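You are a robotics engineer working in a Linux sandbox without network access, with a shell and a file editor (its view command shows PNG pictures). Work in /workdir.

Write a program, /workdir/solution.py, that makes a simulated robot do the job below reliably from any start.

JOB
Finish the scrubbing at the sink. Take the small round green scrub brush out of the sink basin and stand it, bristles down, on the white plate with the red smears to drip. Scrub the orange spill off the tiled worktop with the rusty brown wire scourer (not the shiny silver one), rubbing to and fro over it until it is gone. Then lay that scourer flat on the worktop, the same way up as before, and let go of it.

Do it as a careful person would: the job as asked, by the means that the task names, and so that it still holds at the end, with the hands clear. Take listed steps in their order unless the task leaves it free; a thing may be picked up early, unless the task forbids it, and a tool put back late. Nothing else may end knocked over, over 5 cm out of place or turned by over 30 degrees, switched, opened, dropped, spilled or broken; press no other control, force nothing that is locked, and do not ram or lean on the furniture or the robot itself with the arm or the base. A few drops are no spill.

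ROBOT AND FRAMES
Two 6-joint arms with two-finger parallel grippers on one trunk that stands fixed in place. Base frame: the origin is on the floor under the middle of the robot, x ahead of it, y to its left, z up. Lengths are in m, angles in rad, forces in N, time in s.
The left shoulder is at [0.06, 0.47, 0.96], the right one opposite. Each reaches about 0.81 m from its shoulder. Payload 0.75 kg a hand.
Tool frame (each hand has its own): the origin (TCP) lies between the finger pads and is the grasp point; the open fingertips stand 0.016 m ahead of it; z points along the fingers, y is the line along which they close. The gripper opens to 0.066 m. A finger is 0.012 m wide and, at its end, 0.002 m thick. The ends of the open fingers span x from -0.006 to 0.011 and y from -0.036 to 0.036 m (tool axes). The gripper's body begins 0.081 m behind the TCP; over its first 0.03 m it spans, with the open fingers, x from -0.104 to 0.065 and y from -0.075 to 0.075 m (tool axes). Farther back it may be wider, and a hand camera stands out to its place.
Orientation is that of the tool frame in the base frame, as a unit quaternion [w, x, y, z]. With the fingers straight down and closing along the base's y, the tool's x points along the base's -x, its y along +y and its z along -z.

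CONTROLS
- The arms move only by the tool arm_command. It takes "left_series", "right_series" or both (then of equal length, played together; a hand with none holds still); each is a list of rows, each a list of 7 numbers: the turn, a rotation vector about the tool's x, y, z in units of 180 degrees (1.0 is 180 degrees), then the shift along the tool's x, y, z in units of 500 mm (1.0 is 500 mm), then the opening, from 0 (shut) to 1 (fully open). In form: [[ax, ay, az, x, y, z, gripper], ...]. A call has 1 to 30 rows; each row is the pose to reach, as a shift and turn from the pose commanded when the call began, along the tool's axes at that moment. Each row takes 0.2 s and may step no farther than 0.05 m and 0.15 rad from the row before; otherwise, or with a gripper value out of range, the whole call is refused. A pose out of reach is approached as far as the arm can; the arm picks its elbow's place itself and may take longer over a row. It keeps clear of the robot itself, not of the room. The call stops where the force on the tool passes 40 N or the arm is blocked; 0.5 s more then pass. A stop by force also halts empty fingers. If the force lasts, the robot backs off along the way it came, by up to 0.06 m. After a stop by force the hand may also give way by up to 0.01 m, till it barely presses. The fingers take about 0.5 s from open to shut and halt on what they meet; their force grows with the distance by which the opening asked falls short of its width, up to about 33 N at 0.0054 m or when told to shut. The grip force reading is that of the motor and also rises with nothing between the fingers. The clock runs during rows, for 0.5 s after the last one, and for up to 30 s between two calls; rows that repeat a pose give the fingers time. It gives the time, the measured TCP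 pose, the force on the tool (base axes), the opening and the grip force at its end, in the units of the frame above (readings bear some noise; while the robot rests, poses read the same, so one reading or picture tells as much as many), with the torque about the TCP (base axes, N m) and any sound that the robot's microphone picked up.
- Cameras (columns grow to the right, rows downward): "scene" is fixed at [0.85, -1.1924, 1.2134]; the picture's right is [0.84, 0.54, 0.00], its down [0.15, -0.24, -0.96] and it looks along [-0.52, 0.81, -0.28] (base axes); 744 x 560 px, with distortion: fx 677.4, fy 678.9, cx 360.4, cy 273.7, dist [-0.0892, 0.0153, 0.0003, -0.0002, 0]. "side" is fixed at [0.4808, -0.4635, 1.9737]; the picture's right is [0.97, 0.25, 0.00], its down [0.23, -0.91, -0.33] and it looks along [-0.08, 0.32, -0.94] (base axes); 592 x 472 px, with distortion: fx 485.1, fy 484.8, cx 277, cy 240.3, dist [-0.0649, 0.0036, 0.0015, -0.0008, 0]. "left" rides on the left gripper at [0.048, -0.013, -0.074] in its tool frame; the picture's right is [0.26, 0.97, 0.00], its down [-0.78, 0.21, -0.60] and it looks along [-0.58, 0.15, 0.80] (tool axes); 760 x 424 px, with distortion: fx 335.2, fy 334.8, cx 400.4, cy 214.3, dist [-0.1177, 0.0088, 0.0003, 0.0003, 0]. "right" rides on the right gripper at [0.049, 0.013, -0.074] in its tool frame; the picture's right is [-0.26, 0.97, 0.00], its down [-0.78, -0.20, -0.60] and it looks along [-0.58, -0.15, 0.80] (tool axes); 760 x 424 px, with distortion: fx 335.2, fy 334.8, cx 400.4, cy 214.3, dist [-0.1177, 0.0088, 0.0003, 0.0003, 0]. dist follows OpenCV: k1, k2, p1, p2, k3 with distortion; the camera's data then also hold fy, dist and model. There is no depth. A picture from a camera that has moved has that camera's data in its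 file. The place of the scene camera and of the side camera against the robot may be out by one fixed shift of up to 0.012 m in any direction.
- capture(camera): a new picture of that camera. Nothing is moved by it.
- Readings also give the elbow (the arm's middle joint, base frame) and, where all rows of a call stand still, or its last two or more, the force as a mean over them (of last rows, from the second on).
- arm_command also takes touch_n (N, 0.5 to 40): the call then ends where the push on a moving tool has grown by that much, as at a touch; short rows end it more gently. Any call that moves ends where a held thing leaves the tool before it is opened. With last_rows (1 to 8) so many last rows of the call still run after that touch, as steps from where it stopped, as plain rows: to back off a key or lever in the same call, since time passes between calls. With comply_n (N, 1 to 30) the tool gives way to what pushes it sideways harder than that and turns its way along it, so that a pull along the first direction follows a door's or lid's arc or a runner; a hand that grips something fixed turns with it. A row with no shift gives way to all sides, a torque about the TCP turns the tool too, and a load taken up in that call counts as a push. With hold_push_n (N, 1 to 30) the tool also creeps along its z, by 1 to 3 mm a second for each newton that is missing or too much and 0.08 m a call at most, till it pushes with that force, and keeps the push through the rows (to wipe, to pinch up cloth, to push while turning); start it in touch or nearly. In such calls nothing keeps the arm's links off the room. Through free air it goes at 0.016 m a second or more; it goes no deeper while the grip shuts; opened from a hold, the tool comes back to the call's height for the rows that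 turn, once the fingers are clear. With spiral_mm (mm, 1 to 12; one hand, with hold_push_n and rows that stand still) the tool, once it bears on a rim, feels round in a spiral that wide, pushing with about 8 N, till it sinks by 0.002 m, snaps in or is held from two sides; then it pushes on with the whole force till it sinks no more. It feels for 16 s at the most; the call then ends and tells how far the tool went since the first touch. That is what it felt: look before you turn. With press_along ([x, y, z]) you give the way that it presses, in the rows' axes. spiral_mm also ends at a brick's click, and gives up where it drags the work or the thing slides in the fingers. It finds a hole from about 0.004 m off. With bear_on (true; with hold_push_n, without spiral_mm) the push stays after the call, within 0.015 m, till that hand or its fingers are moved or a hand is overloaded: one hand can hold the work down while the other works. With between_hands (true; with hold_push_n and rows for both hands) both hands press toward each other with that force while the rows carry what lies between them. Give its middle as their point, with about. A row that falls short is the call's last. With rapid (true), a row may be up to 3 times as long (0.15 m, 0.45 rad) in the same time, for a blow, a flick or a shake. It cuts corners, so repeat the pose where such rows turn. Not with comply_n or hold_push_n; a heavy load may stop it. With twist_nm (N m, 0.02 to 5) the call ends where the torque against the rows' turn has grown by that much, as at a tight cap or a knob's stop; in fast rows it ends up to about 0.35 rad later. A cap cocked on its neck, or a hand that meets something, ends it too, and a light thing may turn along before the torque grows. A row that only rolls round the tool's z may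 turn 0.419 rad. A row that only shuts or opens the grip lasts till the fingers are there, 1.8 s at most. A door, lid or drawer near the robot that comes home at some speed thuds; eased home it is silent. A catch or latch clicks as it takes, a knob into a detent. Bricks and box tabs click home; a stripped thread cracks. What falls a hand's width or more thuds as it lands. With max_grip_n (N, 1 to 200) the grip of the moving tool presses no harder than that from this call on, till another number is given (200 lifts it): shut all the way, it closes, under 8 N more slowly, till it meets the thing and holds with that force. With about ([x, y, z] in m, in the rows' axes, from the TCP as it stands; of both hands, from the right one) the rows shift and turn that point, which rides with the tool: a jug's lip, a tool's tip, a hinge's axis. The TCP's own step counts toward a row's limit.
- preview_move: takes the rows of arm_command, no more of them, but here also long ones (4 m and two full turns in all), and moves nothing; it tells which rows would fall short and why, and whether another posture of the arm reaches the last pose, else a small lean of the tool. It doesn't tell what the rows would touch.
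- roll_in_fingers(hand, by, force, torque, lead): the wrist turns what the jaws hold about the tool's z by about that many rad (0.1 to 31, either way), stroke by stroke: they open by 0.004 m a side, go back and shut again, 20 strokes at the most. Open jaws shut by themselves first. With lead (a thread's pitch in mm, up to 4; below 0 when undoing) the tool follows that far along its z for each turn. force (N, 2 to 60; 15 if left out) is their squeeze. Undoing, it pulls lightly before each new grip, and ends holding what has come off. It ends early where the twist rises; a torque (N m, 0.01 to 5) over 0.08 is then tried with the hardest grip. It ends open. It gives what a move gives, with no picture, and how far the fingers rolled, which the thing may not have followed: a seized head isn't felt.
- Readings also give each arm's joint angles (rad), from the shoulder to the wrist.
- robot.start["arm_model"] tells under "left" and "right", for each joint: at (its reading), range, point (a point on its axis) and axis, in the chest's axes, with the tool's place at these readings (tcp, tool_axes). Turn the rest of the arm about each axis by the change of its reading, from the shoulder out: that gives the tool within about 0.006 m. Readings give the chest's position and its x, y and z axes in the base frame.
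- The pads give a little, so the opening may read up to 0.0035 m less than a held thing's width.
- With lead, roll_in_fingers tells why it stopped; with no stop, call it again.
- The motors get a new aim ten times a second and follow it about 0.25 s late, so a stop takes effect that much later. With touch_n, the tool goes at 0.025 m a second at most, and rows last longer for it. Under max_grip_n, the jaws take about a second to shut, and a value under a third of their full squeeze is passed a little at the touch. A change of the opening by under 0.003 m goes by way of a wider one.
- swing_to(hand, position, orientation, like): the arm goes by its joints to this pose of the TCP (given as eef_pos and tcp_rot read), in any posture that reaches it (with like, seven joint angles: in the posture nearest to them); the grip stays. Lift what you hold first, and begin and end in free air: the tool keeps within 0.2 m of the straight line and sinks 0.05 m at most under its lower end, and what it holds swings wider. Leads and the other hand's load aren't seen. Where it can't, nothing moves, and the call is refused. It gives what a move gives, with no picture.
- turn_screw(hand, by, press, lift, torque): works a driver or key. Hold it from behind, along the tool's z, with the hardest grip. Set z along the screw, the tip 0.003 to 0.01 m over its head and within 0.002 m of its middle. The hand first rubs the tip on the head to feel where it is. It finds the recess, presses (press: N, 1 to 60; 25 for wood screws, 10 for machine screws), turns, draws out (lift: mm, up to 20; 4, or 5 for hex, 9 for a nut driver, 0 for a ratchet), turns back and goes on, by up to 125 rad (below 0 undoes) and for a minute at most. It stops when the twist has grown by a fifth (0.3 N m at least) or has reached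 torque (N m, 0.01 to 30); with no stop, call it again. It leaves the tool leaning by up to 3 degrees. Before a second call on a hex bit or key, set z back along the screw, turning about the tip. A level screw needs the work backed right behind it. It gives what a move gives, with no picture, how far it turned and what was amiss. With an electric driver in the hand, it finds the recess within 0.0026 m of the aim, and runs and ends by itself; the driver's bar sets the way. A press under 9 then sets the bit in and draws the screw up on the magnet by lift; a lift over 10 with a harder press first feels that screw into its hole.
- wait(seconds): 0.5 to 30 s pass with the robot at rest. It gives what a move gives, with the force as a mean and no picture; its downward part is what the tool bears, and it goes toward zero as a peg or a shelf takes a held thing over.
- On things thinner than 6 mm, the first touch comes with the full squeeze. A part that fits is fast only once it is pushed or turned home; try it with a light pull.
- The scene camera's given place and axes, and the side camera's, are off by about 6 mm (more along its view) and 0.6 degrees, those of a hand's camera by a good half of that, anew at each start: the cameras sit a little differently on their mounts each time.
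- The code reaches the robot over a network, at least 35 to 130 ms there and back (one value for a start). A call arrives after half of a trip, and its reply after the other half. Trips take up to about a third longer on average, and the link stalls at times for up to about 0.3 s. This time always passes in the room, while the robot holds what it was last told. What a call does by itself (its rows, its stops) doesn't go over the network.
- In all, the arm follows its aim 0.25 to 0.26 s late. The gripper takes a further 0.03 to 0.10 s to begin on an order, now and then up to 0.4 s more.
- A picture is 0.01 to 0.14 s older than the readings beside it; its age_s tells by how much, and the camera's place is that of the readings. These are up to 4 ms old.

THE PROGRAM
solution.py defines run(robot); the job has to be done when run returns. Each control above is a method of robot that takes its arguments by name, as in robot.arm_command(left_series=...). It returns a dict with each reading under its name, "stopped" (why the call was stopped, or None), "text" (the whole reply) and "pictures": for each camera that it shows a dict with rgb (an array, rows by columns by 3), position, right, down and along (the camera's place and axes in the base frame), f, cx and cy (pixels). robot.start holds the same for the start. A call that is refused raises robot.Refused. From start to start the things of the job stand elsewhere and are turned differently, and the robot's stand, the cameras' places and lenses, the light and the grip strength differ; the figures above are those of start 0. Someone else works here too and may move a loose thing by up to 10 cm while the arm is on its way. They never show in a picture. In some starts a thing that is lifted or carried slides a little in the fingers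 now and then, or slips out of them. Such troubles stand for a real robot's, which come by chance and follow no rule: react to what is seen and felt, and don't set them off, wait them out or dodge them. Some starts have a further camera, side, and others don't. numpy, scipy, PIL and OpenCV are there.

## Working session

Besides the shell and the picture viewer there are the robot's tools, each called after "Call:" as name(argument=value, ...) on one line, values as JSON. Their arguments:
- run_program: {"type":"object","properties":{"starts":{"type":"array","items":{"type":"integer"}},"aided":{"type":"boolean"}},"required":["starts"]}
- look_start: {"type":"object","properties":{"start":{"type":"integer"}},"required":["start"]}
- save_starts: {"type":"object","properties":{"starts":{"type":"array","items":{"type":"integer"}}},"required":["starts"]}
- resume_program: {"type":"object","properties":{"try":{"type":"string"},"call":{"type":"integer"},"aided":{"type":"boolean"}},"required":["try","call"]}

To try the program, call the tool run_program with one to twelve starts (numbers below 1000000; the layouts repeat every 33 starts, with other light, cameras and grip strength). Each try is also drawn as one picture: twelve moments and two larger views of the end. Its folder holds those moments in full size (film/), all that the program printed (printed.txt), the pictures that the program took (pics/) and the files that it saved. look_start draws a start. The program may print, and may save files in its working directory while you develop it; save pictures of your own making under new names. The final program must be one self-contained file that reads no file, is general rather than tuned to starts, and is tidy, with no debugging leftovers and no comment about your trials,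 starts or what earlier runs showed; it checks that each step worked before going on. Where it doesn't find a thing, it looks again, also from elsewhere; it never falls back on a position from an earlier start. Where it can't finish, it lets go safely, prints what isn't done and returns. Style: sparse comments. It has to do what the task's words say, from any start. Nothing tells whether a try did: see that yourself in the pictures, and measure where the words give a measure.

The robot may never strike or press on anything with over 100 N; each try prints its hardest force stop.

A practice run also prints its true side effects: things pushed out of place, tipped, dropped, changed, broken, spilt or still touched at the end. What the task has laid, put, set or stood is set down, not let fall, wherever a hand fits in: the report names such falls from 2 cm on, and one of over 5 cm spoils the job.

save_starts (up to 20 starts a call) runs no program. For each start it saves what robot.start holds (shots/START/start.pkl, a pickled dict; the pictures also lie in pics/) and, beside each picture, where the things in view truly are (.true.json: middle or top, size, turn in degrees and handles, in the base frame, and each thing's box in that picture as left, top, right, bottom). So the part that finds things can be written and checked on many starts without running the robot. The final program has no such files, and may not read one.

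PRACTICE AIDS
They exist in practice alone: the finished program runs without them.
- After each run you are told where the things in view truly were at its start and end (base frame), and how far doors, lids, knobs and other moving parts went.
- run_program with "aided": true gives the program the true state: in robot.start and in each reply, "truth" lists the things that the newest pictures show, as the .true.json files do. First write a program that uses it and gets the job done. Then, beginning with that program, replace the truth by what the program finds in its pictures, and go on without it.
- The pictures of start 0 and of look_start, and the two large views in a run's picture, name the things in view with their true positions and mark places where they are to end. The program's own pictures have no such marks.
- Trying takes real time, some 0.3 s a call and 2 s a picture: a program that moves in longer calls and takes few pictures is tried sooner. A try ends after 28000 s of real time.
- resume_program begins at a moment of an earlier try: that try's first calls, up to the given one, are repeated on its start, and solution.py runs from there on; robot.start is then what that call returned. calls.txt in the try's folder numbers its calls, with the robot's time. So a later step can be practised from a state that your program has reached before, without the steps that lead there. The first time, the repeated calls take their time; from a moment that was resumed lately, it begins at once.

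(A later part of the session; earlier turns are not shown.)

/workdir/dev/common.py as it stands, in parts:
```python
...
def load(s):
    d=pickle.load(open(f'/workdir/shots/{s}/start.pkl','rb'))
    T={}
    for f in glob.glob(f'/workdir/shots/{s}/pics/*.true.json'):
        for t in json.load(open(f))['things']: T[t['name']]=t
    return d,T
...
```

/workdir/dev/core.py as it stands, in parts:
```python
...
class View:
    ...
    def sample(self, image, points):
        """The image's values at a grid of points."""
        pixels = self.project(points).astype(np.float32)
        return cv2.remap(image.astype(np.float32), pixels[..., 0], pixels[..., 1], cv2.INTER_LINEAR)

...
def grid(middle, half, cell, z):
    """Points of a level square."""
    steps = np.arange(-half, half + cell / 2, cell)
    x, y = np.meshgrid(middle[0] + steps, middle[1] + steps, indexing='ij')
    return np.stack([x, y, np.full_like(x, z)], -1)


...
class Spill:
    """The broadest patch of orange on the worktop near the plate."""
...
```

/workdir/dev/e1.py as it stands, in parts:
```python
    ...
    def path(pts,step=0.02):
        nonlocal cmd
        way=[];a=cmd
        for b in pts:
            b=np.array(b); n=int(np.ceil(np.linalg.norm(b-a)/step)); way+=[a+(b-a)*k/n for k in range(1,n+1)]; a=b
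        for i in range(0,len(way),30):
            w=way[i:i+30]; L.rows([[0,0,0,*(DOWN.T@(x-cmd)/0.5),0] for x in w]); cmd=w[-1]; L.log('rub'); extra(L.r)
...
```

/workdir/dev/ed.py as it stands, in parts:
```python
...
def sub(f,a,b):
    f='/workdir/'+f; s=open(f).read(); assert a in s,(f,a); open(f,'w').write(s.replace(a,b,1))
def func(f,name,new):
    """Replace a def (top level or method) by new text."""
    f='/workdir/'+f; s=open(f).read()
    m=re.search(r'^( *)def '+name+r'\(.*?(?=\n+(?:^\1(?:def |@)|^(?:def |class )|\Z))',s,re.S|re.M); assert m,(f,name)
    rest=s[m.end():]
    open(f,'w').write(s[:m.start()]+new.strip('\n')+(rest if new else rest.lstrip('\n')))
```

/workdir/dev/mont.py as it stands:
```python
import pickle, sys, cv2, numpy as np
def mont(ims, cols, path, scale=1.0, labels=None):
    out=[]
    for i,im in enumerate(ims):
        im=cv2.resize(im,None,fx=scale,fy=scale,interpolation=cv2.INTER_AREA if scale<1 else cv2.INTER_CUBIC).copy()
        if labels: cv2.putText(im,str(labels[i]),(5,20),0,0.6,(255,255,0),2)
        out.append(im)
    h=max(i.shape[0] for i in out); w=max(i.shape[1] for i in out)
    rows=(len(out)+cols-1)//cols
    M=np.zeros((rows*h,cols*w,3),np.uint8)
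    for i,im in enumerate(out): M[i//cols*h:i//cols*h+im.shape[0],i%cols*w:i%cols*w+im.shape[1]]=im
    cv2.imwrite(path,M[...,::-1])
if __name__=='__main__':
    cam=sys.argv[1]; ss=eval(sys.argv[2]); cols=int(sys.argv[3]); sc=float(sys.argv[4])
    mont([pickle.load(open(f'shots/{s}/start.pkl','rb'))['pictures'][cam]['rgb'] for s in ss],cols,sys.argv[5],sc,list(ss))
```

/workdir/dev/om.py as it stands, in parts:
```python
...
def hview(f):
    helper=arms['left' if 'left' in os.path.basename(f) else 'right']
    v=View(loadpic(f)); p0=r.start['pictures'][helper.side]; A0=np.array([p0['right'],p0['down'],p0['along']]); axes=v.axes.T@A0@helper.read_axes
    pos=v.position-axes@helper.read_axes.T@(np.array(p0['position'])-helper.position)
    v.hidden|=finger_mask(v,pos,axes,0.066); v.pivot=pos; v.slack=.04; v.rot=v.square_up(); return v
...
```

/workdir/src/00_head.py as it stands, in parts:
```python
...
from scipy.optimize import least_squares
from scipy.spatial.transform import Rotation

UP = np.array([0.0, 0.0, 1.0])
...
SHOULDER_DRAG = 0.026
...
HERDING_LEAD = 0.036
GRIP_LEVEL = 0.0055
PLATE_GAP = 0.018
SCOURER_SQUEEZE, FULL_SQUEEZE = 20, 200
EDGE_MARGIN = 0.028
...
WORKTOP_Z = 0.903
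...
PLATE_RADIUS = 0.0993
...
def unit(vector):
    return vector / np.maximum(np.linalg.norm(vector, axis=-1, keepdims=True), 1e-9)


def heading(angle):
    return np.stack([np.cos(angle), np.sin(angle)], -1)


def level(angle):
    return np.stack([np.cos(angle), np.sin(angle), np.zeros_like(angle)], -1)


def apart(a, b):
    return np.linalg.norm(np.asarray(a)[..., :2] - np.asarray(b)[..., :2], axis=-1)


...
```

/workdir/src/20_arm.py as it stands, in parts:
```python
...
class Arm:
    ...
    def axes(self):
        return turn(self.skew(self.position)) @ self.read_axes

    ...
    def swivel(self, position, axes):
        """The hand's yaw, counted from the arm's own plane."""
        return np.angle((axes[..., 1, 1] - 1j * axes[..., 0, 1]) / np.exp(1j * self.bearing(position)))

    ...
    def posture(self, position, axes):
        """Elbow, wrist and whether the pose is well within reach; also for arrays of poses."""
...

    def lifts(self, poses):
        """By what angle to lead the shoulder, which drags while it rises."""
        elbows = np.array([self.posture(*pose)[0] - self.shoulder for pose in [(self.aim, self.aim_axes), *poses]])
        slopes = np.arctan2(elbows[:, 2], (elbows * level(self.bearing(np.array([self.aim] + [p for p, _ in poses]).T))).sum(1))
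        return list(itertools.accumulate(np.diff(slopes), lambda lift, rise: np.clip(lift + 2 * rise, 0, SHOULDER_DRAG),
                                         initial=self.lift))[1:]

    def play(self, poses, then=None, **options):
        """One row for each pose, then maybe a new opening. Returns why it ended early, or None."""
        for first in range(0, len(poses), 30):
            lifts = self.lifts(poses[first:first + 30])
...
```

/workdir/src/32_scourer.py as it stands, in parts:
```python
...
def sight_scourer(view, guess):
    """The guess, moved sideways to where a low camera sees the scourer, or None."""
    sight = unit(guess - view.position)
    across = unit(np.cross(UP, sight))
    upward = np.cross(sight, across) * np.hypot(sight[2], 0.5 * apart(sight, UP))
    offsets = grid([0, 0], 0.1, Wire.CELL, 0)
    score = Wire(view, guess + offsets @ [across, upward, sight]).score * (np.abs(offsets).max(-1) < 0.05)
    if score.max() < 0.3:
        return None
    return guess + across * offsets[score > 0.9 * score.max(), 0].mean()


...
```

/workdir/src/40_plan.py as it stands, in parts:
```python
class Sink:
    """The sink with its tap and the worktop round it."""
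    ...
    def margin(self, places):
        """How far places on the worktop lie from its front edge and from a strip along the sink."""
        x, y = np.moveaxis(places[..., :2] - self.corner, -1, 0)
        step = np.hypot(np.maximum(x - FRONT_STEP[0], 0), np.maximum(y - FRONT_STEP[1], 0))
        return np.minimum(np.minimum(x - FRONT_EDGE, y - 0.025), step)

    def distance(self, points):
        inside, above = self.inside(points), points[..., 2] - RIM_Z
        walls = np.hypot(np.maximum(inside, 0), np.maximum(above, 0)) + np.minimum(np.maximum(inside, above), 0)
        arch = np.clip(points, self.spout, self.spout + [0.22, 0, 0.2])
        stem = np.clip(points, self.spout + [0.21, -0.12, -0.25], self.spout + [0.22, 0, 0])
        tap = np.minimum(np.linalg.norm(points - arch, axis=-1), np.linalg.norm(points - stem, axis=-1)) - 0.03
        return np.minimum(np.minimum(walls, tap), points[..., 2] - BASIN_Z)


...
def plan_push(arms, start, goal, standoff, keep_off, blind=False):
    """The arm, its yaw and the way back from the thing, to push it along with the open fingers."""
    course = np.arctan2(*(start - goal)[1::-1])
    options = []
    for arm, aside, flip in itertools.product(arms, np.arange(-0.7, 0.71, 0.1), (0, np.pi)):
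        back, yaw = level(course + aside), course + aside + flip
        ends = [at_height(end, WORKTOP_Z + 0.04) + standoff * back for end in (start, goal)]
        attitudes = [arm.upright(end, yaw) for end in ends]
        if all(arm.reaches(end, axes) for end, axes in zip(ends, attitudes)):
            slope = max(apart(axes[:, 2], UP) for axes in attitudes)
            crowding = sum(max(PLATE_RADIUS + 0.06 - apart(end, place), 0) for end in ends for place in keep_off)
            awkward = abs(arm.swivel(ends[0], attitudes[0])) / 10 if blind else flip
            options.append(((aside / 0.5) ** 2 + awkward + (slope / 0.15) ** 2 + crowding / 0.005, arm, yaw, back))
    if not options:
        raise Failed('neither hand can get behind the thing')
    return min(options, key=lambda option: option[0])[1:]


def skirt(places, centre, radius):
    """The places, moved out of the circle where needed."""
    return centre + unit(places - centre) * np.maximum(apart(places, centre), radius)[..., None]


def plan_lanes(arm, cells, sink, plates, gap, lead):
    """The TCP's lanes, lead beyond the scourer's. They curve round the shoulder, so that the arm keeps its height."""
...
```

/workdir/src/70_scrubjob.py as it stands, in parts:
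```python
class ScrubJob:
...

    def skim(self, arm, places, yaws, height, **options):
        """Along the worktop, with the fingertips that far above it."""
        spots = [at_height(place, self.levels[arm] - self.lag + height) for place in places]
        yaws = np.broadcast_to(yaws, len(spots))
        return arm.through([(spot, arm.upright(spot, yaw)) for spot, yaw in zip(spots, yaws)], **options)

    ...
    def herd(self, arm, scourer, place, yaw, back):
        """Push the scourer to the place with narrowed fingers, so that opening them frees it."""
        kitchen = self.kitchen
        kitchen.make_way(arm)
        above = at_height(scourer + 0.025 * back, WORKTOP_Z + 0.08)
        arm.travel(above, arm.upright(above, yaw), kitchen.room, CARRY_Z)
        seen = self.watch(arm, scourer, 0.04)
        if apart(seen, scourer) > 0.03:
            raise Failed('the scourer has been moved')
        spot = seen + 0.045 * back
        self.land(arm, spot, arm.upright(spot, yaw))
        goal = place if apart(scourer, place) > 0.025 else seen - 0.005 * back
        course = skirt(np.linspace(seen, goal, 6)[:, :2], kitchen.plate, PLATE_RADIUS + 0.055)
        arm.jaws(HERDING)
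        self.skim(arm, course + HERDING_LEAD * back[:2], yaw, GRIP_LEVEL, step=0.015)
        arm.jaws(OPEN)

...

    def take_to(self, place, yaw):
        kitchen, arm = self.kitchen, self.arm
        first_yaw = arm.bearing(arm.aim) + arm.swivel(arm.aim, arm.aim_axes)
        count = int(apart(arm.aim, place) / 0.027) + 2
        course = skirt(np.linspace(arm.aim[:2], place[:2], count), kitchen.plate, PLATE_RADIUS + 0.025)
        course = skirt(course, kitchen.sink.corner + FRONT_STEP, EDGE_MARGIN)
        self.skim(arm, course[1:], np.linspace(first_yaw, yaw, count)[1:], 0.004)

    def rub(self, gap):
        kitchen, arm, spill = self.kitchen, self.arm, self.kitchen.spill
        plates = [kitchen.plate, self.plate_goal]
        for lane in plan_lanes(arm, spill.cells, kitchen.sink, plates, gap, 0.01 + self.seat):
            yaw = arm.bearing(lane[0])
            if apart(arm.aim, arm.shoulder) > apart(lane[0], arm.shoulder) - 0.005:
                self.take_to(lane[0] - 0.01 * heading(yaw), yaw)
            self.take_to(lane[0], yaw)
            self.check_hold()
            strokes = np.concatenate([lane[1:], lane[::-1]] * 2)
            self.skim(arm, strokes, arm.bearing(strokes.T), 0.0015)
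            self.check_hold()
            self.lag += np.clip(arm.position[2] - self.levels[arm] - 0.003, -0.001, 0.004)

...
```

```bash
cd /workdir; awk '/>> push_plate/{f=1} />> grip/{f=0} f' runs/036_start116/log.txt | grep -v "^>> \(park\|overlook\|land\)\|== overlook" | cut -c1-150 | head -60; grep -m2 "== locate" runs/036_start114/log.txt;  awk '/>> rub/{f=1} />> lay/{f=0} f' runs/036_start114/log.txt | cut -c1-110
```

```text
>> push_plate [0.562, 0.1159]
   == plan_push (left, 0.2964, [-0.9564, -0.2921, 0.0])
#75 l n16 t104.1 [0.4228, 0.0787, 0.9747] <y17 t0 l0> lag [-2.8, 4.5, 1.7] F [-17.0, 19.1, -5.8] w 0.066 0.1  
#76 l n1 t104.9 [0.4263, 0.0742, 0.9631] <y17 t-0 l0> lag [-2.1, 4.4, 1.8] F [-17.6, 18.7, -4.7] w 0.066 0.1  
#77 l n3 t106.1 [0.4292, 0.0702, 0.9328] <y17 t0 l-0> lag [1.5, 0.4, 5.6] F [2.5, -3.3, 6.5] w 0.066 0.0  
#78 l n2 t107.3 [0.4293, 0.0698, 0.927] <y17 t0 l-0> lag [1.6, 0.0, 6.7] F [3.8, -2.8, 6.0] w 0.066 0.1  
#79 l n1 t108.0 [0.4289, 0.0702, 0.9232] <y17 t0 l-0> lag [1.2, 0.4, 6.9] F [3.0, -2.5, 5.9] w 0.066 0.0  
#80 l n1 t108.8 [0.4294, 0.0699, 0.9188] <y17 t0 l-0> lag [1.7, 0.1, 6.5] F [9.2, -10.2, 13.0] w 0.066 0.0  
#81 l n1 t109.6 [0.4294, 0.0698, 0.9188] <y17 t0 l-0> lag [1.7, 0.0, 10.5] F [11.5, -11.9, 15.7] w 0.066 0.0  
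#82 l n1 t110.4 [0.4294, 0.0698, 0.9189] <y17 t1 l-1> lag [1.7, 0.0, 14.6] F [12.3, -11.2, 20.9] w 0.066 0.0  
#83 l n9 t112.7 [0.4643, 0.0856, 0.921] <y17 t-0 l-0> lag [-4.7, -1.9, 3.1] F [-21.9, 19.4, -3.4] w 0.066 0.1  
#84 l n7 t114.7 [0.4439, 0.0805, 0.982] <y17 t-0 l0> lag [-1.2, 0.3, -5.9] F [-14.9, 15.2, -7.4] w 0.066 0.0  
>> review None
#85 l n15 t118.4 [0.3139, 0.4677, 1.082] <y0 t1 l-1> lag [3.9, -2.5, 2.0] F [13.1, -0.8, 5.9] w 0.066 0.0  
#86 r n1 t119.3 [0.2747, -0.1258, 1.132] <y64 t12 l-0> lag [-0.5, -1.8, 6.4] F [-2.6, -3.1, -2.4] w 0.066 0.1  
#87 pic right ('palm scrub', [0.561, 0.119, 0.936], 147.0, 0) ('worn rusty', [0.43, 0.368, 0.92], -133.0, 0)
   == locate ([0.5529, 0.1077], 0.7)
   == residue 3430 hidden 0 [-0.0003, -0.002]
>> push_plate [0.564, 0.116]
   == plan_push (left, 0.4443, [-0.9029, -0.4299, 0.0])
#88 l n17 t123.6 [0.4391, 0.058, 0.9753] <y26 t1 l-2> lag [-3.4, 2.9, 2.3] F [-19.2, 22.8, -7.8] w 0.066 0.1  
#89 l n1 t124.6 [0.4438, 0.0529, 0.964] <y26 t1 l-2> lag [-2.1, 0.7, 3.3] F [-7.1, 7.7, 0.1] w 0.066 0.1  
#90 l n3 t125.7 [0.4435, 0.054, 0.922] <y25 t1 l-2> lag [-1.1, -0.4, -3.6] F [22.8, -24.8, 2.0] w 0.066 0.0  
#91 l n1 t126.5 [0.4435, 0.0544, 0.9205] <y25 t1 l-2> lag [-1.1, -0.0, -1.1] F [20.7, -23.0, 4.0] w 0.066 0.1  
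#92 l n1 t127.3 [0.4435, 0.0544, 0.9205] <y25 t1 l-3> lag [-1.1, -0.0, 2.9] F [17.8, -19.8, 5.7] w 0.066 0.0  
#93 l n7 t129.3 [0.4704, 0.068, 0.9232] <y25 t-0 l-1> lag [-5.8, -6.2, 3.7] F [7.3, -12.9, 7.3] w 0.066 0.1  
#94 l n7 t131.3 [0.4519, 0.0647, 0.9913] <y25 t0 l-1> lag [0.0, -0.6, 2.8] F [-15.1, 16.8, -5.6] w 0.066 0.0  
>> review None
#95 l n16 t135.3 [0.3084, 0.4695, 1.0827] <y0 t1 l-1> lag [-1.6, -0.7, 2.7] F [13.1, -0.5, 5.8] w 0.066 0.0  
#96 r n1 t136.1 [0.2747, -0.1252, 1.1314] <y64 t12 l0> lag [-0.5, -1.2, 5.8] F [-0.2, 1.0, 2.7] w 0.066 0.1  
#97 pic right ('palm scrub', [0.561, 0.12, 0.936], 148.0, 0) ('worn rusty', [0.43, 0.368, 0.92], -133.0, 0)
   == locate ([0.5553, 0.1121], 0.5667)
   == residue 3494 hidden 0 [0.0011, 0.0015]
>> push_plate [0.566, 0.1161]
   == plan_push (left, 0.3581, [-0.9366, -0.3505, 0.0])
#98 l n16 t140.3 [0.4397, 0.0708, 0.9765] <y20 t0 l0> lag [-1.0, 1.5, 3.5] F [-19.7, 21.5, -8.5] w 0.066 0.0  
#99 l n1 t141.0 [0.4425, 0.0679, 0.9681] <y20 t0 l-0> lag [0.7, 0.2, 8.6] F [3.9, -4.1, 6.9] w 0.066 0.1  
#100 l n1 t141.8 [0.4407, 0.069, 0.9608] <y20 t0 l0> lag [0.7, -0.1, 6.4] F [9.6, -10.7, 5.6] w 0.066 0.1  
#101 l n3 t143.0 [0.4396, 0.0695, 0.919] <y20 t-0 l1> lag [-0.4, 0.2, -5.1] F [19.0, -19.1, 4.8] w 0.0658 0.1  
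#102 l n1 t143.8 [0.4397, 0.0693, 0.9188] <y20 t-0 l1> lag [-0.3, -0.0, -1.3] F [18.9, -18.4, 7.6] w 0.0654 0.1  
#103 l n1 t144.5 [0.4396, 0.0693, 0.9187] <y20 t-0 l1> lag [-0.4, -0.0, 2.6] F [13.7, -13.5, 10.1] w 0.0653 0.1  
#104 l n7 t146.5 [0.4705, 0.0797, 0.9203] <y21 t-0 l0> lag [-4.4, -2.3, 2.6] F [-24.1, 20.9, -4.9] w 0.066 0.1  
#105 l n7 t148.4 [0.4524, 0.0753, 0.9878] <y21 t0 l0> lag [0.9, 2.0, 0.1] F [-21.5, 22.2, -8.7] w 0.066 0.1  
>> review None
#106 l n16 t152.3 [0.3093, 0.4687, 1.0835] <y0 t1 l-1> lag [-0.7, -1.5, 3.5] F [12.1, -1.0, 5.6] w 0.066 0.0  
#107 r n1 t153.2 [0.2749, -0.1256, 1.1296] <y64 t12 l0> lag [-0.3, -1.6, 4.0] F [4.2, 6.7, 8.6] w 0.066 0.0  
#108 pic right ('palm scrub', [0.564, 0.12, 0.936], 148.0, 0) ('worn rusty', [0.43, 0.368, 0.92], -133.0, 0)
   == locate ([0.5587, 0.1115], 0.55)
   == residue 3479 hidden 0 [0.001, 0.0005]
>> seek ()
>> look_at left [0.4294, 0.3022, 0.9205] 0.3
#109 r n12 t156.5 [0.3084, -0.4725, 1.0837] <y0 t1 l1> lag [-1.6, -2.7, 3.7] F [1.1, 0.5, 5.5] w 0.066 0.0  
#110 l n6 t158.3 [0.3596, 0.3126, 1.1197] <y-24 t-6 l-0> lag [-3.2, 4.5, -1.6] F [-11.6, 6.9, -10.2] w 0.066 0.1  
#111 pic left ('palm scrub', [0.564, 0.12, 0.936], 148.0, 0) ('worn rusty', [0.43, 0.368, 0.92], -133.0, 0)
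   == look_at View
   == find_scourer [0.4283, 0.3673, 0.9205]
   == seek [0.4283, 0.3673, 0.9205]
   == locate ([0.4488, 0.0263], 0.9677)
   == locate ([0.4369, 0.0273], 0.7742)
>> rub 0.034
#142 l n18 t185.5 [0.367, 0.1726, 0.9191] <y-44 t0 l0> lag [1.0, 3.3, 0.9] F [-11.7, 12.6, 0.2] w 0.0299 15.2 
#143 l n16 t189.3 [0.3686, 0.1715, 0.9183] <y-44 t0 l0> lag [2.6, 2.2, 2.6] F [-3.3, 5.1, 1.8] w 0.0278 16.7  
#144 l n1 t190.1 [0.3802, 0.1587, 0.9192] <y-44 t0 l0> lag [0.0, 3.4, 0.0] F [-11.7, 14.2, -0.3] w 0.0276 16.6
#145 l n16 t193.9 [0.3821, 0.157, 0.9181] <y-44 t0 l0> lag [1.9, 1.7, 1.4] F [-6.6, 5.6, 0.6] w 0.0276 16.8  
#146 l n1 t194.6 [0.3989, 0.1495, 0.9198] <y-43 t0 l0> lag [-2.3, 1.2, -0.4] F [-15.0, 13.1, -0.1] w 0.0276 16
#147 l n16 t198.4 [0.4027, 0.1514, 0.9186] <y-43 t-0 l-0> lag [1.5, 3.1, 0.9] F [-10.2, 12.1, 0.0] w 0.0276 17
#148 l n1 t199.2 [0.4135, 0.1354, 0.9219] <y-43 t-0 l0> lag [-0.1, 3.1, 0.7] F [-14.7, 14.1, -0.1] w 0.0276 16
#149 l n20 t203.8 [0.4151, 0.1347, 0.9193] <y-44 t-0 l0> lag [1.5, 2.4, 0.6] F [-5.9, 6.3, 1.7] w 0.0276 16.3 
#150 l n1 t204.6 [0.4155, 0.109, 0.923] <y-45 t-0 l0> lag [-0.7, 2.5, 0.8] F [-15.2, 16.2, 0.2] w 0.0276 16.5 
#151 l n20 t209.2 [0.4189, 0.1089, 0.9203] <y-45 t-0 l0> lag [2.7, 2.4, 0.6] F [-3.4, 4.8, 1.1] w 0.0276 16.9 
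#152 l n1 t210.0 [0.4291, 0.0934, 0.9228] <y-45 t-0 l0> lag [0.5, 2.7, -0.4] F [-16.8, 18.2, 0.1] w 0.0276 16.
#153 l n16 t213.8 [0.4303, 0.0922, 0.9216] <y-46 t-0 l0> lag [1.7, 1.5, 0.9] F [-14.8, 15.5, 0.4] w 0.0276 16.
#154 l n1 t214.5 [0.4471, 0.0825, 0.9239] <y-45 t-0 l0> lag [-1.8, -0.2, 0.1] F [-19.7, 20.4, 0.2] w 0.0276 16
#155 l n12 t217.5 [0.4506, 0.0846, 0.9204] <y-45 t-0 l0> lag [1.7, 1.9, -0.9] F [-16.7, 17.2, -0.7] w 0.0276 1
>> inspect View
   == plan_aside [0.3406, 0.2207, 0.9205]
#156 l n7 t219.7 [0.3428, 0.2173, 0.9281] <y-42 t0 l0> lag [2.2, -3.4, 3.3] F [11.5, -11.3, 0.2] w 0.0276 16.1
#157 r n1 t220.5 [0.3203, -0.066, 1.1288] <y64 t12 l0> lag [-0.8, -1.8, 3.2] F [-1.6, -3.7, -0.6] w 0.0658 0.0
#158 pic right ('palm scrub', [0.624, 0.178, 0.936], -3.0, 0) ('worn rusty', [0.345, 0.213, 0.929], None, None
   == locate ([0.6205, 0.1739], 0.6333)
   == residue 82 hidden 0 [-0.0361, -0.053]
   == inspect int64
>> rub 0.029
#159 l n3 t221.9 [0.3688, 0.1545, 0.9247] <y-45 t-0 l0> lag [-0.8, 3.7, -0.1] F [-12.4, 12.8, -3.8] w 0.0276 1
#160 l n8 t224.1 [0.3712, 0.1523, 0.9227] <y-46 t0 l0> lag [1.6, 1.5, 0.4] F [-7.6, 8.5, -0.2] w 0.0276 16.1  
#161 l n1 t224.8 [0.3905, 0.1513, 0.9245] <y-44 t-0 l0> lag [-2.0, 1.0, 0.2] F [-13.8, 12.7, -4.1] w 0.0276 16
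#162 l n4 t226.2 [0.3921, 0.1519, 0.9227] <y-44 t-0 l0> lag [-0.4, 1.6, 0.9] F [-8.6, 9.3, -0.9] w 0.0276 16.4
#163 l n2 t227.2 [0.4149, 0.1287, 0.9228] <y-44 t-0 l0> lag [-0.6, 2.1, -1.0] F [-15.7, 15.7, -4.4] w 0.0276 1
#164 l n4 t228.6 [0.4161, 0.1282, 0.9221] <y-44 t-0 l0> lag [0.6, 1.6, 0.8] F [-15.6, 15.2, -3.0] w 0.0276 16.
#165 l n1 t229.3 [0.4146, 0.1051, 0.9233] <y-46 t-0 l-0> lag [-0.6, 2.1, -0.6] F [-15.9, 16.2, -4.3] w 0.0276 
#166 l n8 t231.5 [0.4162, 0.1038, 0.9224] <y-46 t-0 l0> lag [1.0, 0.8, 1.0] F [-6.9, 7.5, 0.1] w 0.0276 16.1  
>> inspect View
   == plan_aside [0.4605, 0.1589, 0.9205]
#167 l n3 t232.8 [0.4609, 0.1565, 0.9222] <y-38 t-0 l0> lag [0.4, -2.4, -1.5] F [14.3, -12.0, -0.5] w 0.0276 1
#168 r n1 t233.7 [0.3206, -0.0657, 1.1284] <y64 t12 l0> lag [-0.5, -1.5, 2.8] F [-3.8, -4.1, -2.2] w 0.0658 0.
#169 pic right ('palm scrub', [0.624, 0.178, 0.936], -3.0, 0) ('worn rusty', [0.465, 0.152, 0.925], None, None
   == locate ([0.6181, 0.1686], 0.2833)
   == residue 72 hidden 0 [-0.0317, -0.0656]
   == inspect int64
>> rub 0.024
#170 l n3 t235.0 [0.4141, 0.1353, 0.9228] <y-44 t-0 l0> lag [2.5, -0.3, -0.9] F [18.5, -16.5, 1.2] w 0.0276 16
#171 l n1 t235.8 [0.4141, 0.1288, 0.9237] <y-44 t0 l0> lag [-1.2, 2.1, -0.0] F [-14.1, 15.5, -4.4] w 0.0276 16
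#172 l n4 t237.1 [0.4161, 0.1293, 0.9215] <y-44 t-0 l0> lag [0.8, 2.6, 0.3] F [-14.6, 15.9, -3.8] w 0.0276 16.
#173 l n1 t237.9 [0.4154, 0.1085, 0.9247] <y-45 t-0 l0> lag [-0.2, 2.7, 0.3] F [-16.1, 16.7, -3.3] w 0.0276 16
#174 l n8 t240.1 [0.4169, 0.1072, 0.9227] <y-45 t-0 l0> lag [1.3, 1.4, 0.8] F [-1.3, 2.3, 2.5] w 0.0276 16.1  
#175 l n1 t240.9 [0.4154, 0.0872, 0.9235] <y-47 t-0 l0> lag [0.1, 2.4, -0.4] F [-16.7, 18.4, -4.6] w 0.0276 16
#176 l n8 t243.0 [0.4158, 0.0864, 0.9216] <y-47 t-0 l0> lag [0.5, 1.6, 0.2] F [-8.1, 8.9, -0.3] w 0.0276 16.4 
>> inspect View
   == plan_aside [0.4731, 0.1386, 0.9205]
#177 l n3 t244.3 [0.4717, 0.1391, 0.9237] <y-39 t-0 l0> lag [-1.4, 0.5, -0.8] F [-20.8, 16.7, -5.0] w 0.0276 1
#178 r n1 t245.2 [0.3206, -0.0654, 1.1282] <y64 t12 l0> lag [-0.5, -1.2, 2.6] F [-0.4, 1.0, 0.4] w 0.0658 0.0 
#179 pic right ('palm scrub', [0.624, 0.178, 0.936], -3.0, 0) ('worn rusty', [0.475, 0.135, 0.926], None, None
   == locate ([0.5293, 0.2677], 0.1167)
   == residue 55 hidden 0 [-0.0325, -0.0634]
   == inspect int64
>> rub 0.024
#180 l n3 t246.5 [0.4133, 0.1381, 0.9241] <y-44 t-0 l0> lag [3.1, 0.1, -0.4] F [16.8, -14.6, 1.1] w 0.0276 16.
#181 l n1 t247.3 [0.4138, 0.1315, 0.9251] <y-44 t0 l0> lag [-0.9, 2.3, 0.6] F [-14.8, 15.9, -4.0] w 0.0276 16.
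#182 l n4 t248.7 [0.415, 0.1316, 0.9229] <y-44 t-0 l0> lag [0.3, 2.4, 0.9] F [-14.8, 14.4, -3.7] w 0.0276 16.4
#183 l n1 t249.4 [0.4145, 0.1103, 0.9239] <y-45 t-0 l0> lag [-0.6, 2.0, 0.1] F [-15.5, 16.5, -3.6] w 0.0276 16
#184 l n8 t251.6 [0.4157, 0.1096, 0.9217] <y-45 t-0 l0> lag [0.6, 1.3, 0.4] F [-8.6, 9.5, -1.5] w 0.0276 16.1 
#185 l n1 t252.5 [0.4151, 0.091, 0.9242] <y-47 t-0 l0> lag [-0.6, 2.9, -0.1] F [-16.6, 18.4, -4.9] w 0.0276 16
#186 l n8 t254.6 [0.4167, 0.0886, 0.9222] <y-47 t0 l-0> lag [1.0, 0.5, 0.4] F [-3.6, 4.6, 1.1] w 0.0276 15.7  
>> inspect View
   == plan_aside [0.4131, 0.1686, 0.9205]
#187 l n3 t256.0 [0.4124, 0.1656, 0.9245] <y-41 t-0 l-0> lag [-0.7, -3.0, 0.2] F [16.2, -14.2, 0.8] w 0.0276 1
#188 r n1 t256.8 [0.3212, -0.0646, 1.1267] <y64 t12 l0> lag [0.1, -0.4, 1.1] F [8.8, 13.9, 11.5] w 0.0658 0.0 
#189 pic right ('palm scrub', [0.624, 0.178, 0.936], -3.0, 0) ('worn rusty', [0.415, 0.162, 0.926], None, None
   == locate ([0.6226, 0.1719], 0.3333)
   == residue 0 hidden 0 
   == inspect int64
>> let_go
```

```bash
cd /workdir; ls runs/036_start114/pics | grep png | tail -12 | tr '\n' ' '; cat dev/om.py dev/v.py
```

```text
157_left.png 159_left.png 166_right.png 186_right.png 198_right.png 209_right.png 220_right.png 236_left.png 240_left.png 243_right.png 247_left.png 249_left.png """ortho maps of helper pictures: om.py cx cy cols files..."""
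from common import *
from core import *
class R: pass
r=R(); r.start=load(0)[0]; arms={s:Arm(r,s) for s in ('left','right')}
def hview(f):
    helper=arms['left' if 'left' in os.path.basename(f) else 'right']
    v=View(loadpic(f)); p0=r.start['pictures'][helper.side]; A0=np.array([p0['right'],p0['down'],p0['along']]); axes=v.axes.T@A0@helper.read_axes
    pos=v.position-axes@helper.read_axes.T@(np.array(p0['position'])-helper.position)
    v.hidden|=finger_mask(v,pos,axes,0.066); v.pivot=pos; v.slack=.04; v.rot=v.square_up(); return v
if __name__=='__main__':
    c=[float(sys.argv[1]),float(sys.argv[2])]; fs=[f for n in sys.argv[4:] for f in sorted(glob.glob(f'/workdir/runs/{n}*.png'))]
    ims=[]
    for f in fs:
        v=hview(f); ims.append(np.ascontiguousarray(np.clip(v.sample(v.rgb,grid(c,0.13,0.00075,WORKTOP_Z)),0,255).astype(np.uint8)))
    mont(ims,int(sys.argv[3]),'/workdir/dev/m1.jpg',1.0,[f.split('start')[1].split('/')[0]+':'+os.path.basename(f)[:-4] for f in fs])
import sys,glob
from common import *
fs=[f for n in sys.argv[3:] for f in sorted(glob.glob(f'/workdir/runs/{n}*.png')+glob.glob(f'/workdir/runs/{n}*.jpg'))]
mont([cv2.imread(f)[...,::-1] for f in fs],int(sys.argv[1]),'/workdir/dev/m1.jpg',float(sys.argv[2]),[f.split('start')[1].split('/')[0]+':'+os.path.basename(f)[:-4] for f in fs])
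```

```bash
cd /workdir/dev; python3 om.py 0.44 0.15 3 036_start114/pics/186 036_start114/pics/198 036_start114/pics/209 036_start114/pics/220 036_start114/pics/243
```

```text
(no output)
```

View /workdir/dev/m1.jpg

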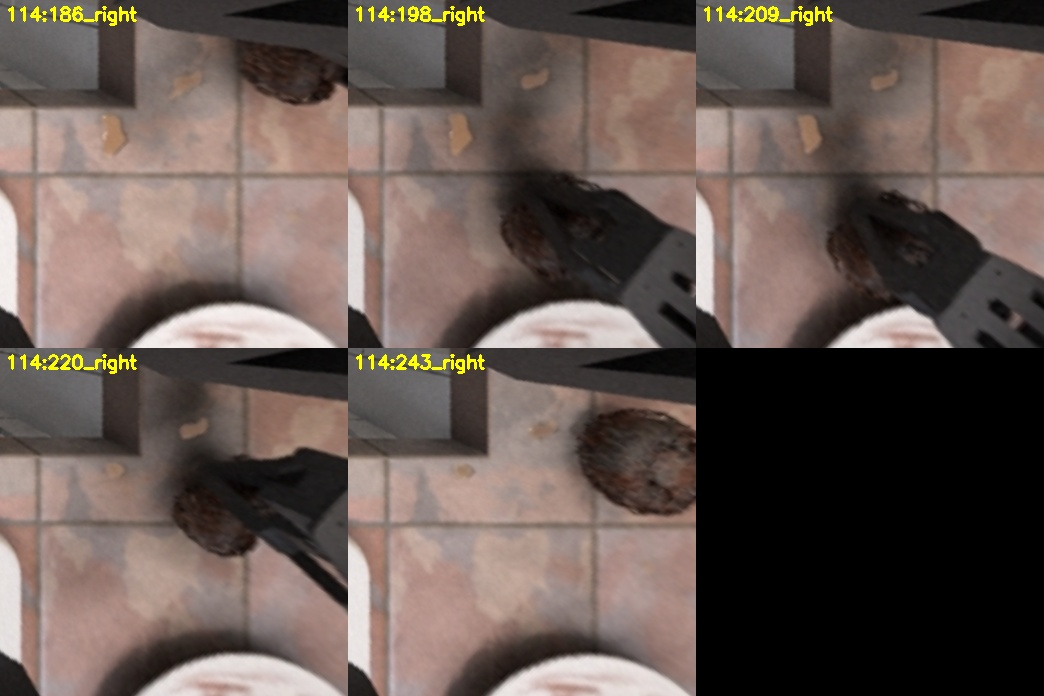

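```bash
cd /workdir/dev; cat > fin.py <<'E'
"""ortho maps of the last lookout picture of runs: fin.py cols RUNprefix..."""
from om import *
import json
ims=[];names=[]
for d in [d for n in sys.argv[2:] for d in sorted(glob.glob(f'/workdir/runs/{n}*'))]:
    s=int(d.split('start')[1])%33
    P=(0.55,-0.08) if s in (0,2,3,6,7,11,13,18,19,21,28,29,30,31,32) else (0.55,0.12) if s in (1,8,9,12,14,17,20,22,24) else (0.55,0.17) if s in (10,16,25) else (0.55,0.22) if s in (4,26,27) else (0.6,0.17)
    helper='left' if P[1]<0 else 'right'
    f=sorted(glob.glob(d+f'/pics/*_{helper}.png'))[-1]
    v=hview(f); ims.append(np.ascontiguousarray(np.clip(v.sample(v.rgb,grid([P[0]-0.145,P[1]],0.105,0.0008,WORKTOP_Z)),0,255).astype(np.uint8)))
    names.append(d.split('start')[1]+':'+os.path.basename(f)[:-4])
mont(ims,int(sys.argv[1]),'/workdir/dev/m1.jpg',1.0,names)
E
python3 fin.py 4 036 035
```

```text
(no output)
```

View /workdir/dev/m1.jpg

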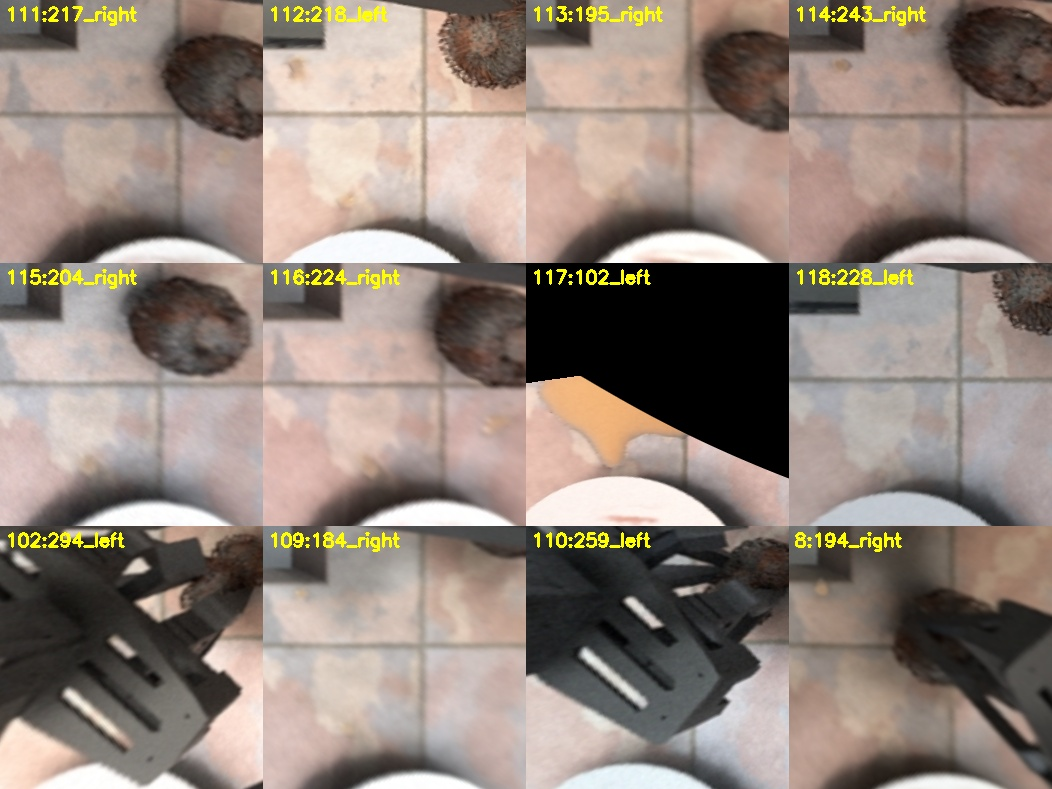

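```bash
cd /workdir/dev; cat common.py | head -30; python3 - <<'E'
import json,glob,numpy as np,collections
D=collections.defaultdict(list)
for s in range(33):
    T={}
    for f in glob.glob(f'/workdir/shots/{s}/**/*.true.json',recursive=True):
        j=json.load(open(f)); j=j if isinstance(j,list) else j.get('things',j)
        for t in j: T[t['name']]=t
    key=lambda t: t.get('centre') or t.get('middle') or t.get('top')
    P=[np.array(key(t)) for n,t in T.items() if 'plate' in n and 'smear' in n] or [np.array(key(t)) for n,t in T.items() if 'plate' in n]
    S=P[0][:2]+[-0.155,0]
    for n,t in T.items():
        if key(t): D[n].append((np.linalg.norm(np.array(key(t))[:2]-S),s,np.round(np.array(key(t))[:2]-S,3).tolist(),t.get('size')))
for n,v in D.items():
    v.sort(); print(n,len(v),'%.3f'%v[0][0],v[0][1:], '%.3f'%v[-1][0])
E
```

```text
import pickle, json, glob, sys, os, cv2
import numpy as np
sys.path.insert(0,'/workdir/dev')
from mont import mont
def load(s):
    d=pickle.load(open(f'/workdir/shots/{s}/start.pkl','rb'))
    T={}
    for f in glob.glob(f'/workdir/shots/{s}/pics/*.true.json'):
        for t in json.load(open(f))['things']: T[t['name']]=t
    return d,T
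def loadpic(path):
    p=json.load(open(path[:-4]+'.json'))
    for k in ('position','right','down','along','dist'): p[k]=np.array(p[k],float)
    p['rgb']=cv2.imread(path)[...,::-1].copy()
    return p
def project(p,X):
    X=np.asarray(X,float); R=np.array([p['right'],p['down'],p['along']])
    c=(X-p['position'])@R.T
    z=np.maximum(c[...,2],1e-6)
    x=c[...,0]/z;y=c[...,1]/z
    k1,k2,p1,p2,k3=p['dist']; r2=x*x+y*y
    g=1+k1*r2+k2*r2**2+k3*r2**3
    u=p['f']*(x*g+2*p1*x*y+p2*(r2+2*x*x))+p['cx']; v=p['fy']*(y*g+p1*(r2+2*y*y)+2*p2*x*y)+p['cy']
    bad=(c[...,2]<1e-3)|(r2>4)
    return np.stack([np.where(bad,-1e4,u),np.where(bad,-1e4,v)],-1)
def rays(p,uv):
    uv=np.asarray(uv,float).reshape(-1,1,2)
    K=np.array([[p['f'],0,p['cx']],[0,p['fy'],p['cy']],[0,0,1]])
    n=cv2.undistortPointsIter(uv,K,np.array(p['dist'],float),None,None,(3,50,1e-9)).reshape(-1,2)
    R=np.array([p['right'],p['down'],p['along']])
palm scrub brush 33 0.313 (9, [0.106, -0.294], [0.065, 0.058, 0.054]) 0.476
side plate 33 0.155 (0, [0.155, 0.0], [0.2, 0.197, 0.02]) 0.155
worn rusty scourer 33 0.115 (14, [-0.004, 0.115], [0.074, 0.074, 0.035]) 0.281
tiled worktop 23 0.688 (0, [0.225, 0.65], [1.38, 0.73]) 0.688
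top drawer 26 0.254 (0, [0.157, 0.2], None) 0.254
dish brush 30 0.329 (0, [0.29, 0.155], [0.25, 0.05, 0.039]) 0.329
cereal bowl 23 0.432 (0, [0.205, 0.38], [0.15, 0.148, 0.068]) 0.432
mug 3 0.443 (9, [0.39, 0.21], [0.116, 0.078, 0.095]) 0.443
tumbler 4 0.499 (25, [0.365, 0.34], [0.08, 0.078, 0.092]) 0.499
steel scourer 1 0.388 (9, [0.385, 0.05], [0.074, 0.074, 0.035]) 0.388
rubber sink stopper 1 0.630 (13, [-0.025, 0.63], [0.12, 0.12, 0.028]) 0.630
sponge 1 0.830 (13, [0.005, 0.83], None) 0.830
fork 1 0.635 (13, [0.35, 0.53], [0.195, 0.025, 0.022]) 0.635
dish rack 1 1.131 (20, [0.285, -1.095], [0.4, 0.3, 0.125]) 1.131
```

```bash
cd /workdir; cat > dev/p.py <<'E'
from ed import *
f='src/40_plan.py'
func(f,'plan_lanes','''def plan_lanes(arm, spill, sink, plates, gap, lead):
    """The TCP's lanes, lead beyond the scourer's: level arcs round the shoulder, then along the plate and the edge."""
    def scourer(places):
        return places - lead * unit(places - arm.shoulder[:2])

    def allowed(places):
        gaps = np.min([apart(scourer(places), plate) for plate in plates], axis=0) - PLATE_RADIUS
        return (sink.margin(places) > EDGE_MARGIN) & (gaps > gap)

    radii, bearing = apart(spill.cells, arm.shoulder) + lead, arm.bearing(spill.middle)
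    half = max(np.ptp(radii) / 2, 0.018)
    radii = (radii.min() + radii.max()) / 2 + np.linspace(-half, half, int(half / 0.011) + 2)
    spokes = heading(bearing + np.linspace(0.4, -0.4, 200) * np.sign(bearing - arm.bearing(plates[0])))
    places, cells = spill.points[..., :2], KDTree(spill.cells)
    borders = cv2.findContours(allowed(places).astype(np.uint8), cv2.RETR_LIST, cv2.CHAIN_APPROX_NONE)[0]
    lines = [arm.shoulder[:2] + radius * spokes for radius in radii]
    for line in lines + [places[border[:, 0, 1], border[:, 0, 0]] for border in borders]:
        line = line[allowed(line) & (cells.query(scourer(line))[0] < 0.028)]
        for lane in np.split(line, 1 + np.flatnonzero(apart(line[1:], line[:-1]) > 0.01)):
            if len(lane) > 8:
                yield lane[np.linspace(0, len(lane) - 1, len(lane) // 12 + 2).astype(int)]
''')
sub(f,'''    def distance(self, points):
''','''    def inland(self, places):
        """The places, moved in from the worktop's edge where needed."""
        trials = places[:, None] + np.arange(0, 0.1, 0.002)[:, None]
        return trials[np.arange(len(places)), np.argmax(self.margin(trials) > EDGE_MARGIN - 0.006, axis=1)]

    def distance(self, points):
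''')
f='src/70_scrubjob.py'
sub(f,'''    def skim(self,''','''    def course(self, start, end, plate_gap):
        """Places along the worktop that keep off the plate and the edge."""
        line = np.linspace(start[:2], end[:2], int(apart(start, end) / 0.027) + 2)
        return self.kitchen.sink.inland(skirt(line, self.kitchen.plate, PLATE_RADIUS + plate_gap))

    def skim(self,''')
sub(f,'''        course = skirt(np.linspace(seen, goal, 6)[:, :2], kitchen.plate, PLATE_RADIUS + 0.055)
''','')
sub(f,"self.skim(arm, course + HERDING_LEAD","self.skim(arm, self.course(seen, goal, 0.055) + HERDING_LEAD")
func(f,'take_to','''    def take_to(self, place, yaw):
        arm = self.arm
        first_yaw = arm.bearing(arm.aim) + arm.swivel(arm.aim, arm.aim_axes)
        course = self.course(arm.aim, place, 0.025)
        self.skim(arm, course[1:], np.linspace(first_yaw, yaw, len(course))[1:], 0.004)
''')
sub(f,"plan_lanes(arm, spill.cells,","plan_lanes(arm, spill,")
f='src/00_head.py'
sub(f,"PLATE_GAP = 0.018","PLATE_GAP = 0.024")
sub(f,"from scipy.spatial.transform","from scipy.spatial import KDTree\nfrom scipy.spatial.transform")
f='src/20_arm.py'
func(f,'lifts','''    def lifts(self, poses):
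        """By what angle to lead the shoulder, which drags while it rises."""
        positions, frames = map(np.array, zip((self.aim, self.aim_axes), *poses))
        elbows = self.posture(positions, frames)[0] - self.shoulder
        slopes = np.arctan2(elbows[:, 2], (elbows * level(self.bearing(positions.T))).sum(1))
        lifts = [self.lift]
        for rise in np.diff(slopes):
            lifts.append(np.clip(lifts[-1] + 2 * rise, 0, SHOULDER_DRAG))
        return lifts[1:]
''')
sub('src/32_scourer.py',"0.5 * apart(sight, UP))","0.5 * np.hypot(*sight[:2]))")
sub('src/40_plan.py',"max(apart(axes[:, 2], UP) for","max(np.hypot(*axes[:2, 2]) for")
E
cd dev; python3 p.py; cd ..; dev/build.sh dev/dbg.py; python3 dev/flake.py; grep -n ", UP)" src/*.py | grep apart; cd dev; cat > t.py <<'E'
from om import *
import matplotlib; matplotlib.use('Agg')
E
python3 -c "import matplotlib; print(matplotlib.__version__)"; cat > t.py <<'E'
from om import *
ims=[]
for f,P,side,corner in (('036_start117/pics/013_left.png',(0.55,-0.078),'right',(0.3907,-0.2248)),(sorted(glob.glob('/workdir/runs/036_start114/pics/01*_right.png'))[0][14:],(0.6,0.17),'left',(0.4369,0.0273))):
    v=hview('/workdir/runs/'+f); P=np.array(P); sp=Spill(v,P); sink=Sink(np.array(corner))
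    c=sp.middle; im=np.ascontiguousarray(np.clip(v.sample(v.rgb,grid(c,0.15,0.0006,WORKTOP_Z)),0,255).astype(np.uint8))
    for lane in plan_lanes(arms[side],sp,sink,[P+[0.022,0]]*2,0.034,0.012):
        px=((lane-c+0.15)/0.0006)[:,::-1].astype(np.int32); cv2.polylines(im,[px],False,(0,0,255),1); cv2.circle(im,px[0].tolist(),3,(255,0,0),-1)
    ims.append(im)
mont(ims,2,'/workdir/dev/m1.jpg',1.0,['a','b'])
E
python3 t.py
```

```text
undefined {}
unused []
long []Traceback (most recent call last):
  File "<string>", line 1, in <module>
    import matplotlib; print(matplotlib.__version__)
    ^^^^^^^^^^^^^^^^^
ModuleNotFoundError: No module named 'matplotlib'
```

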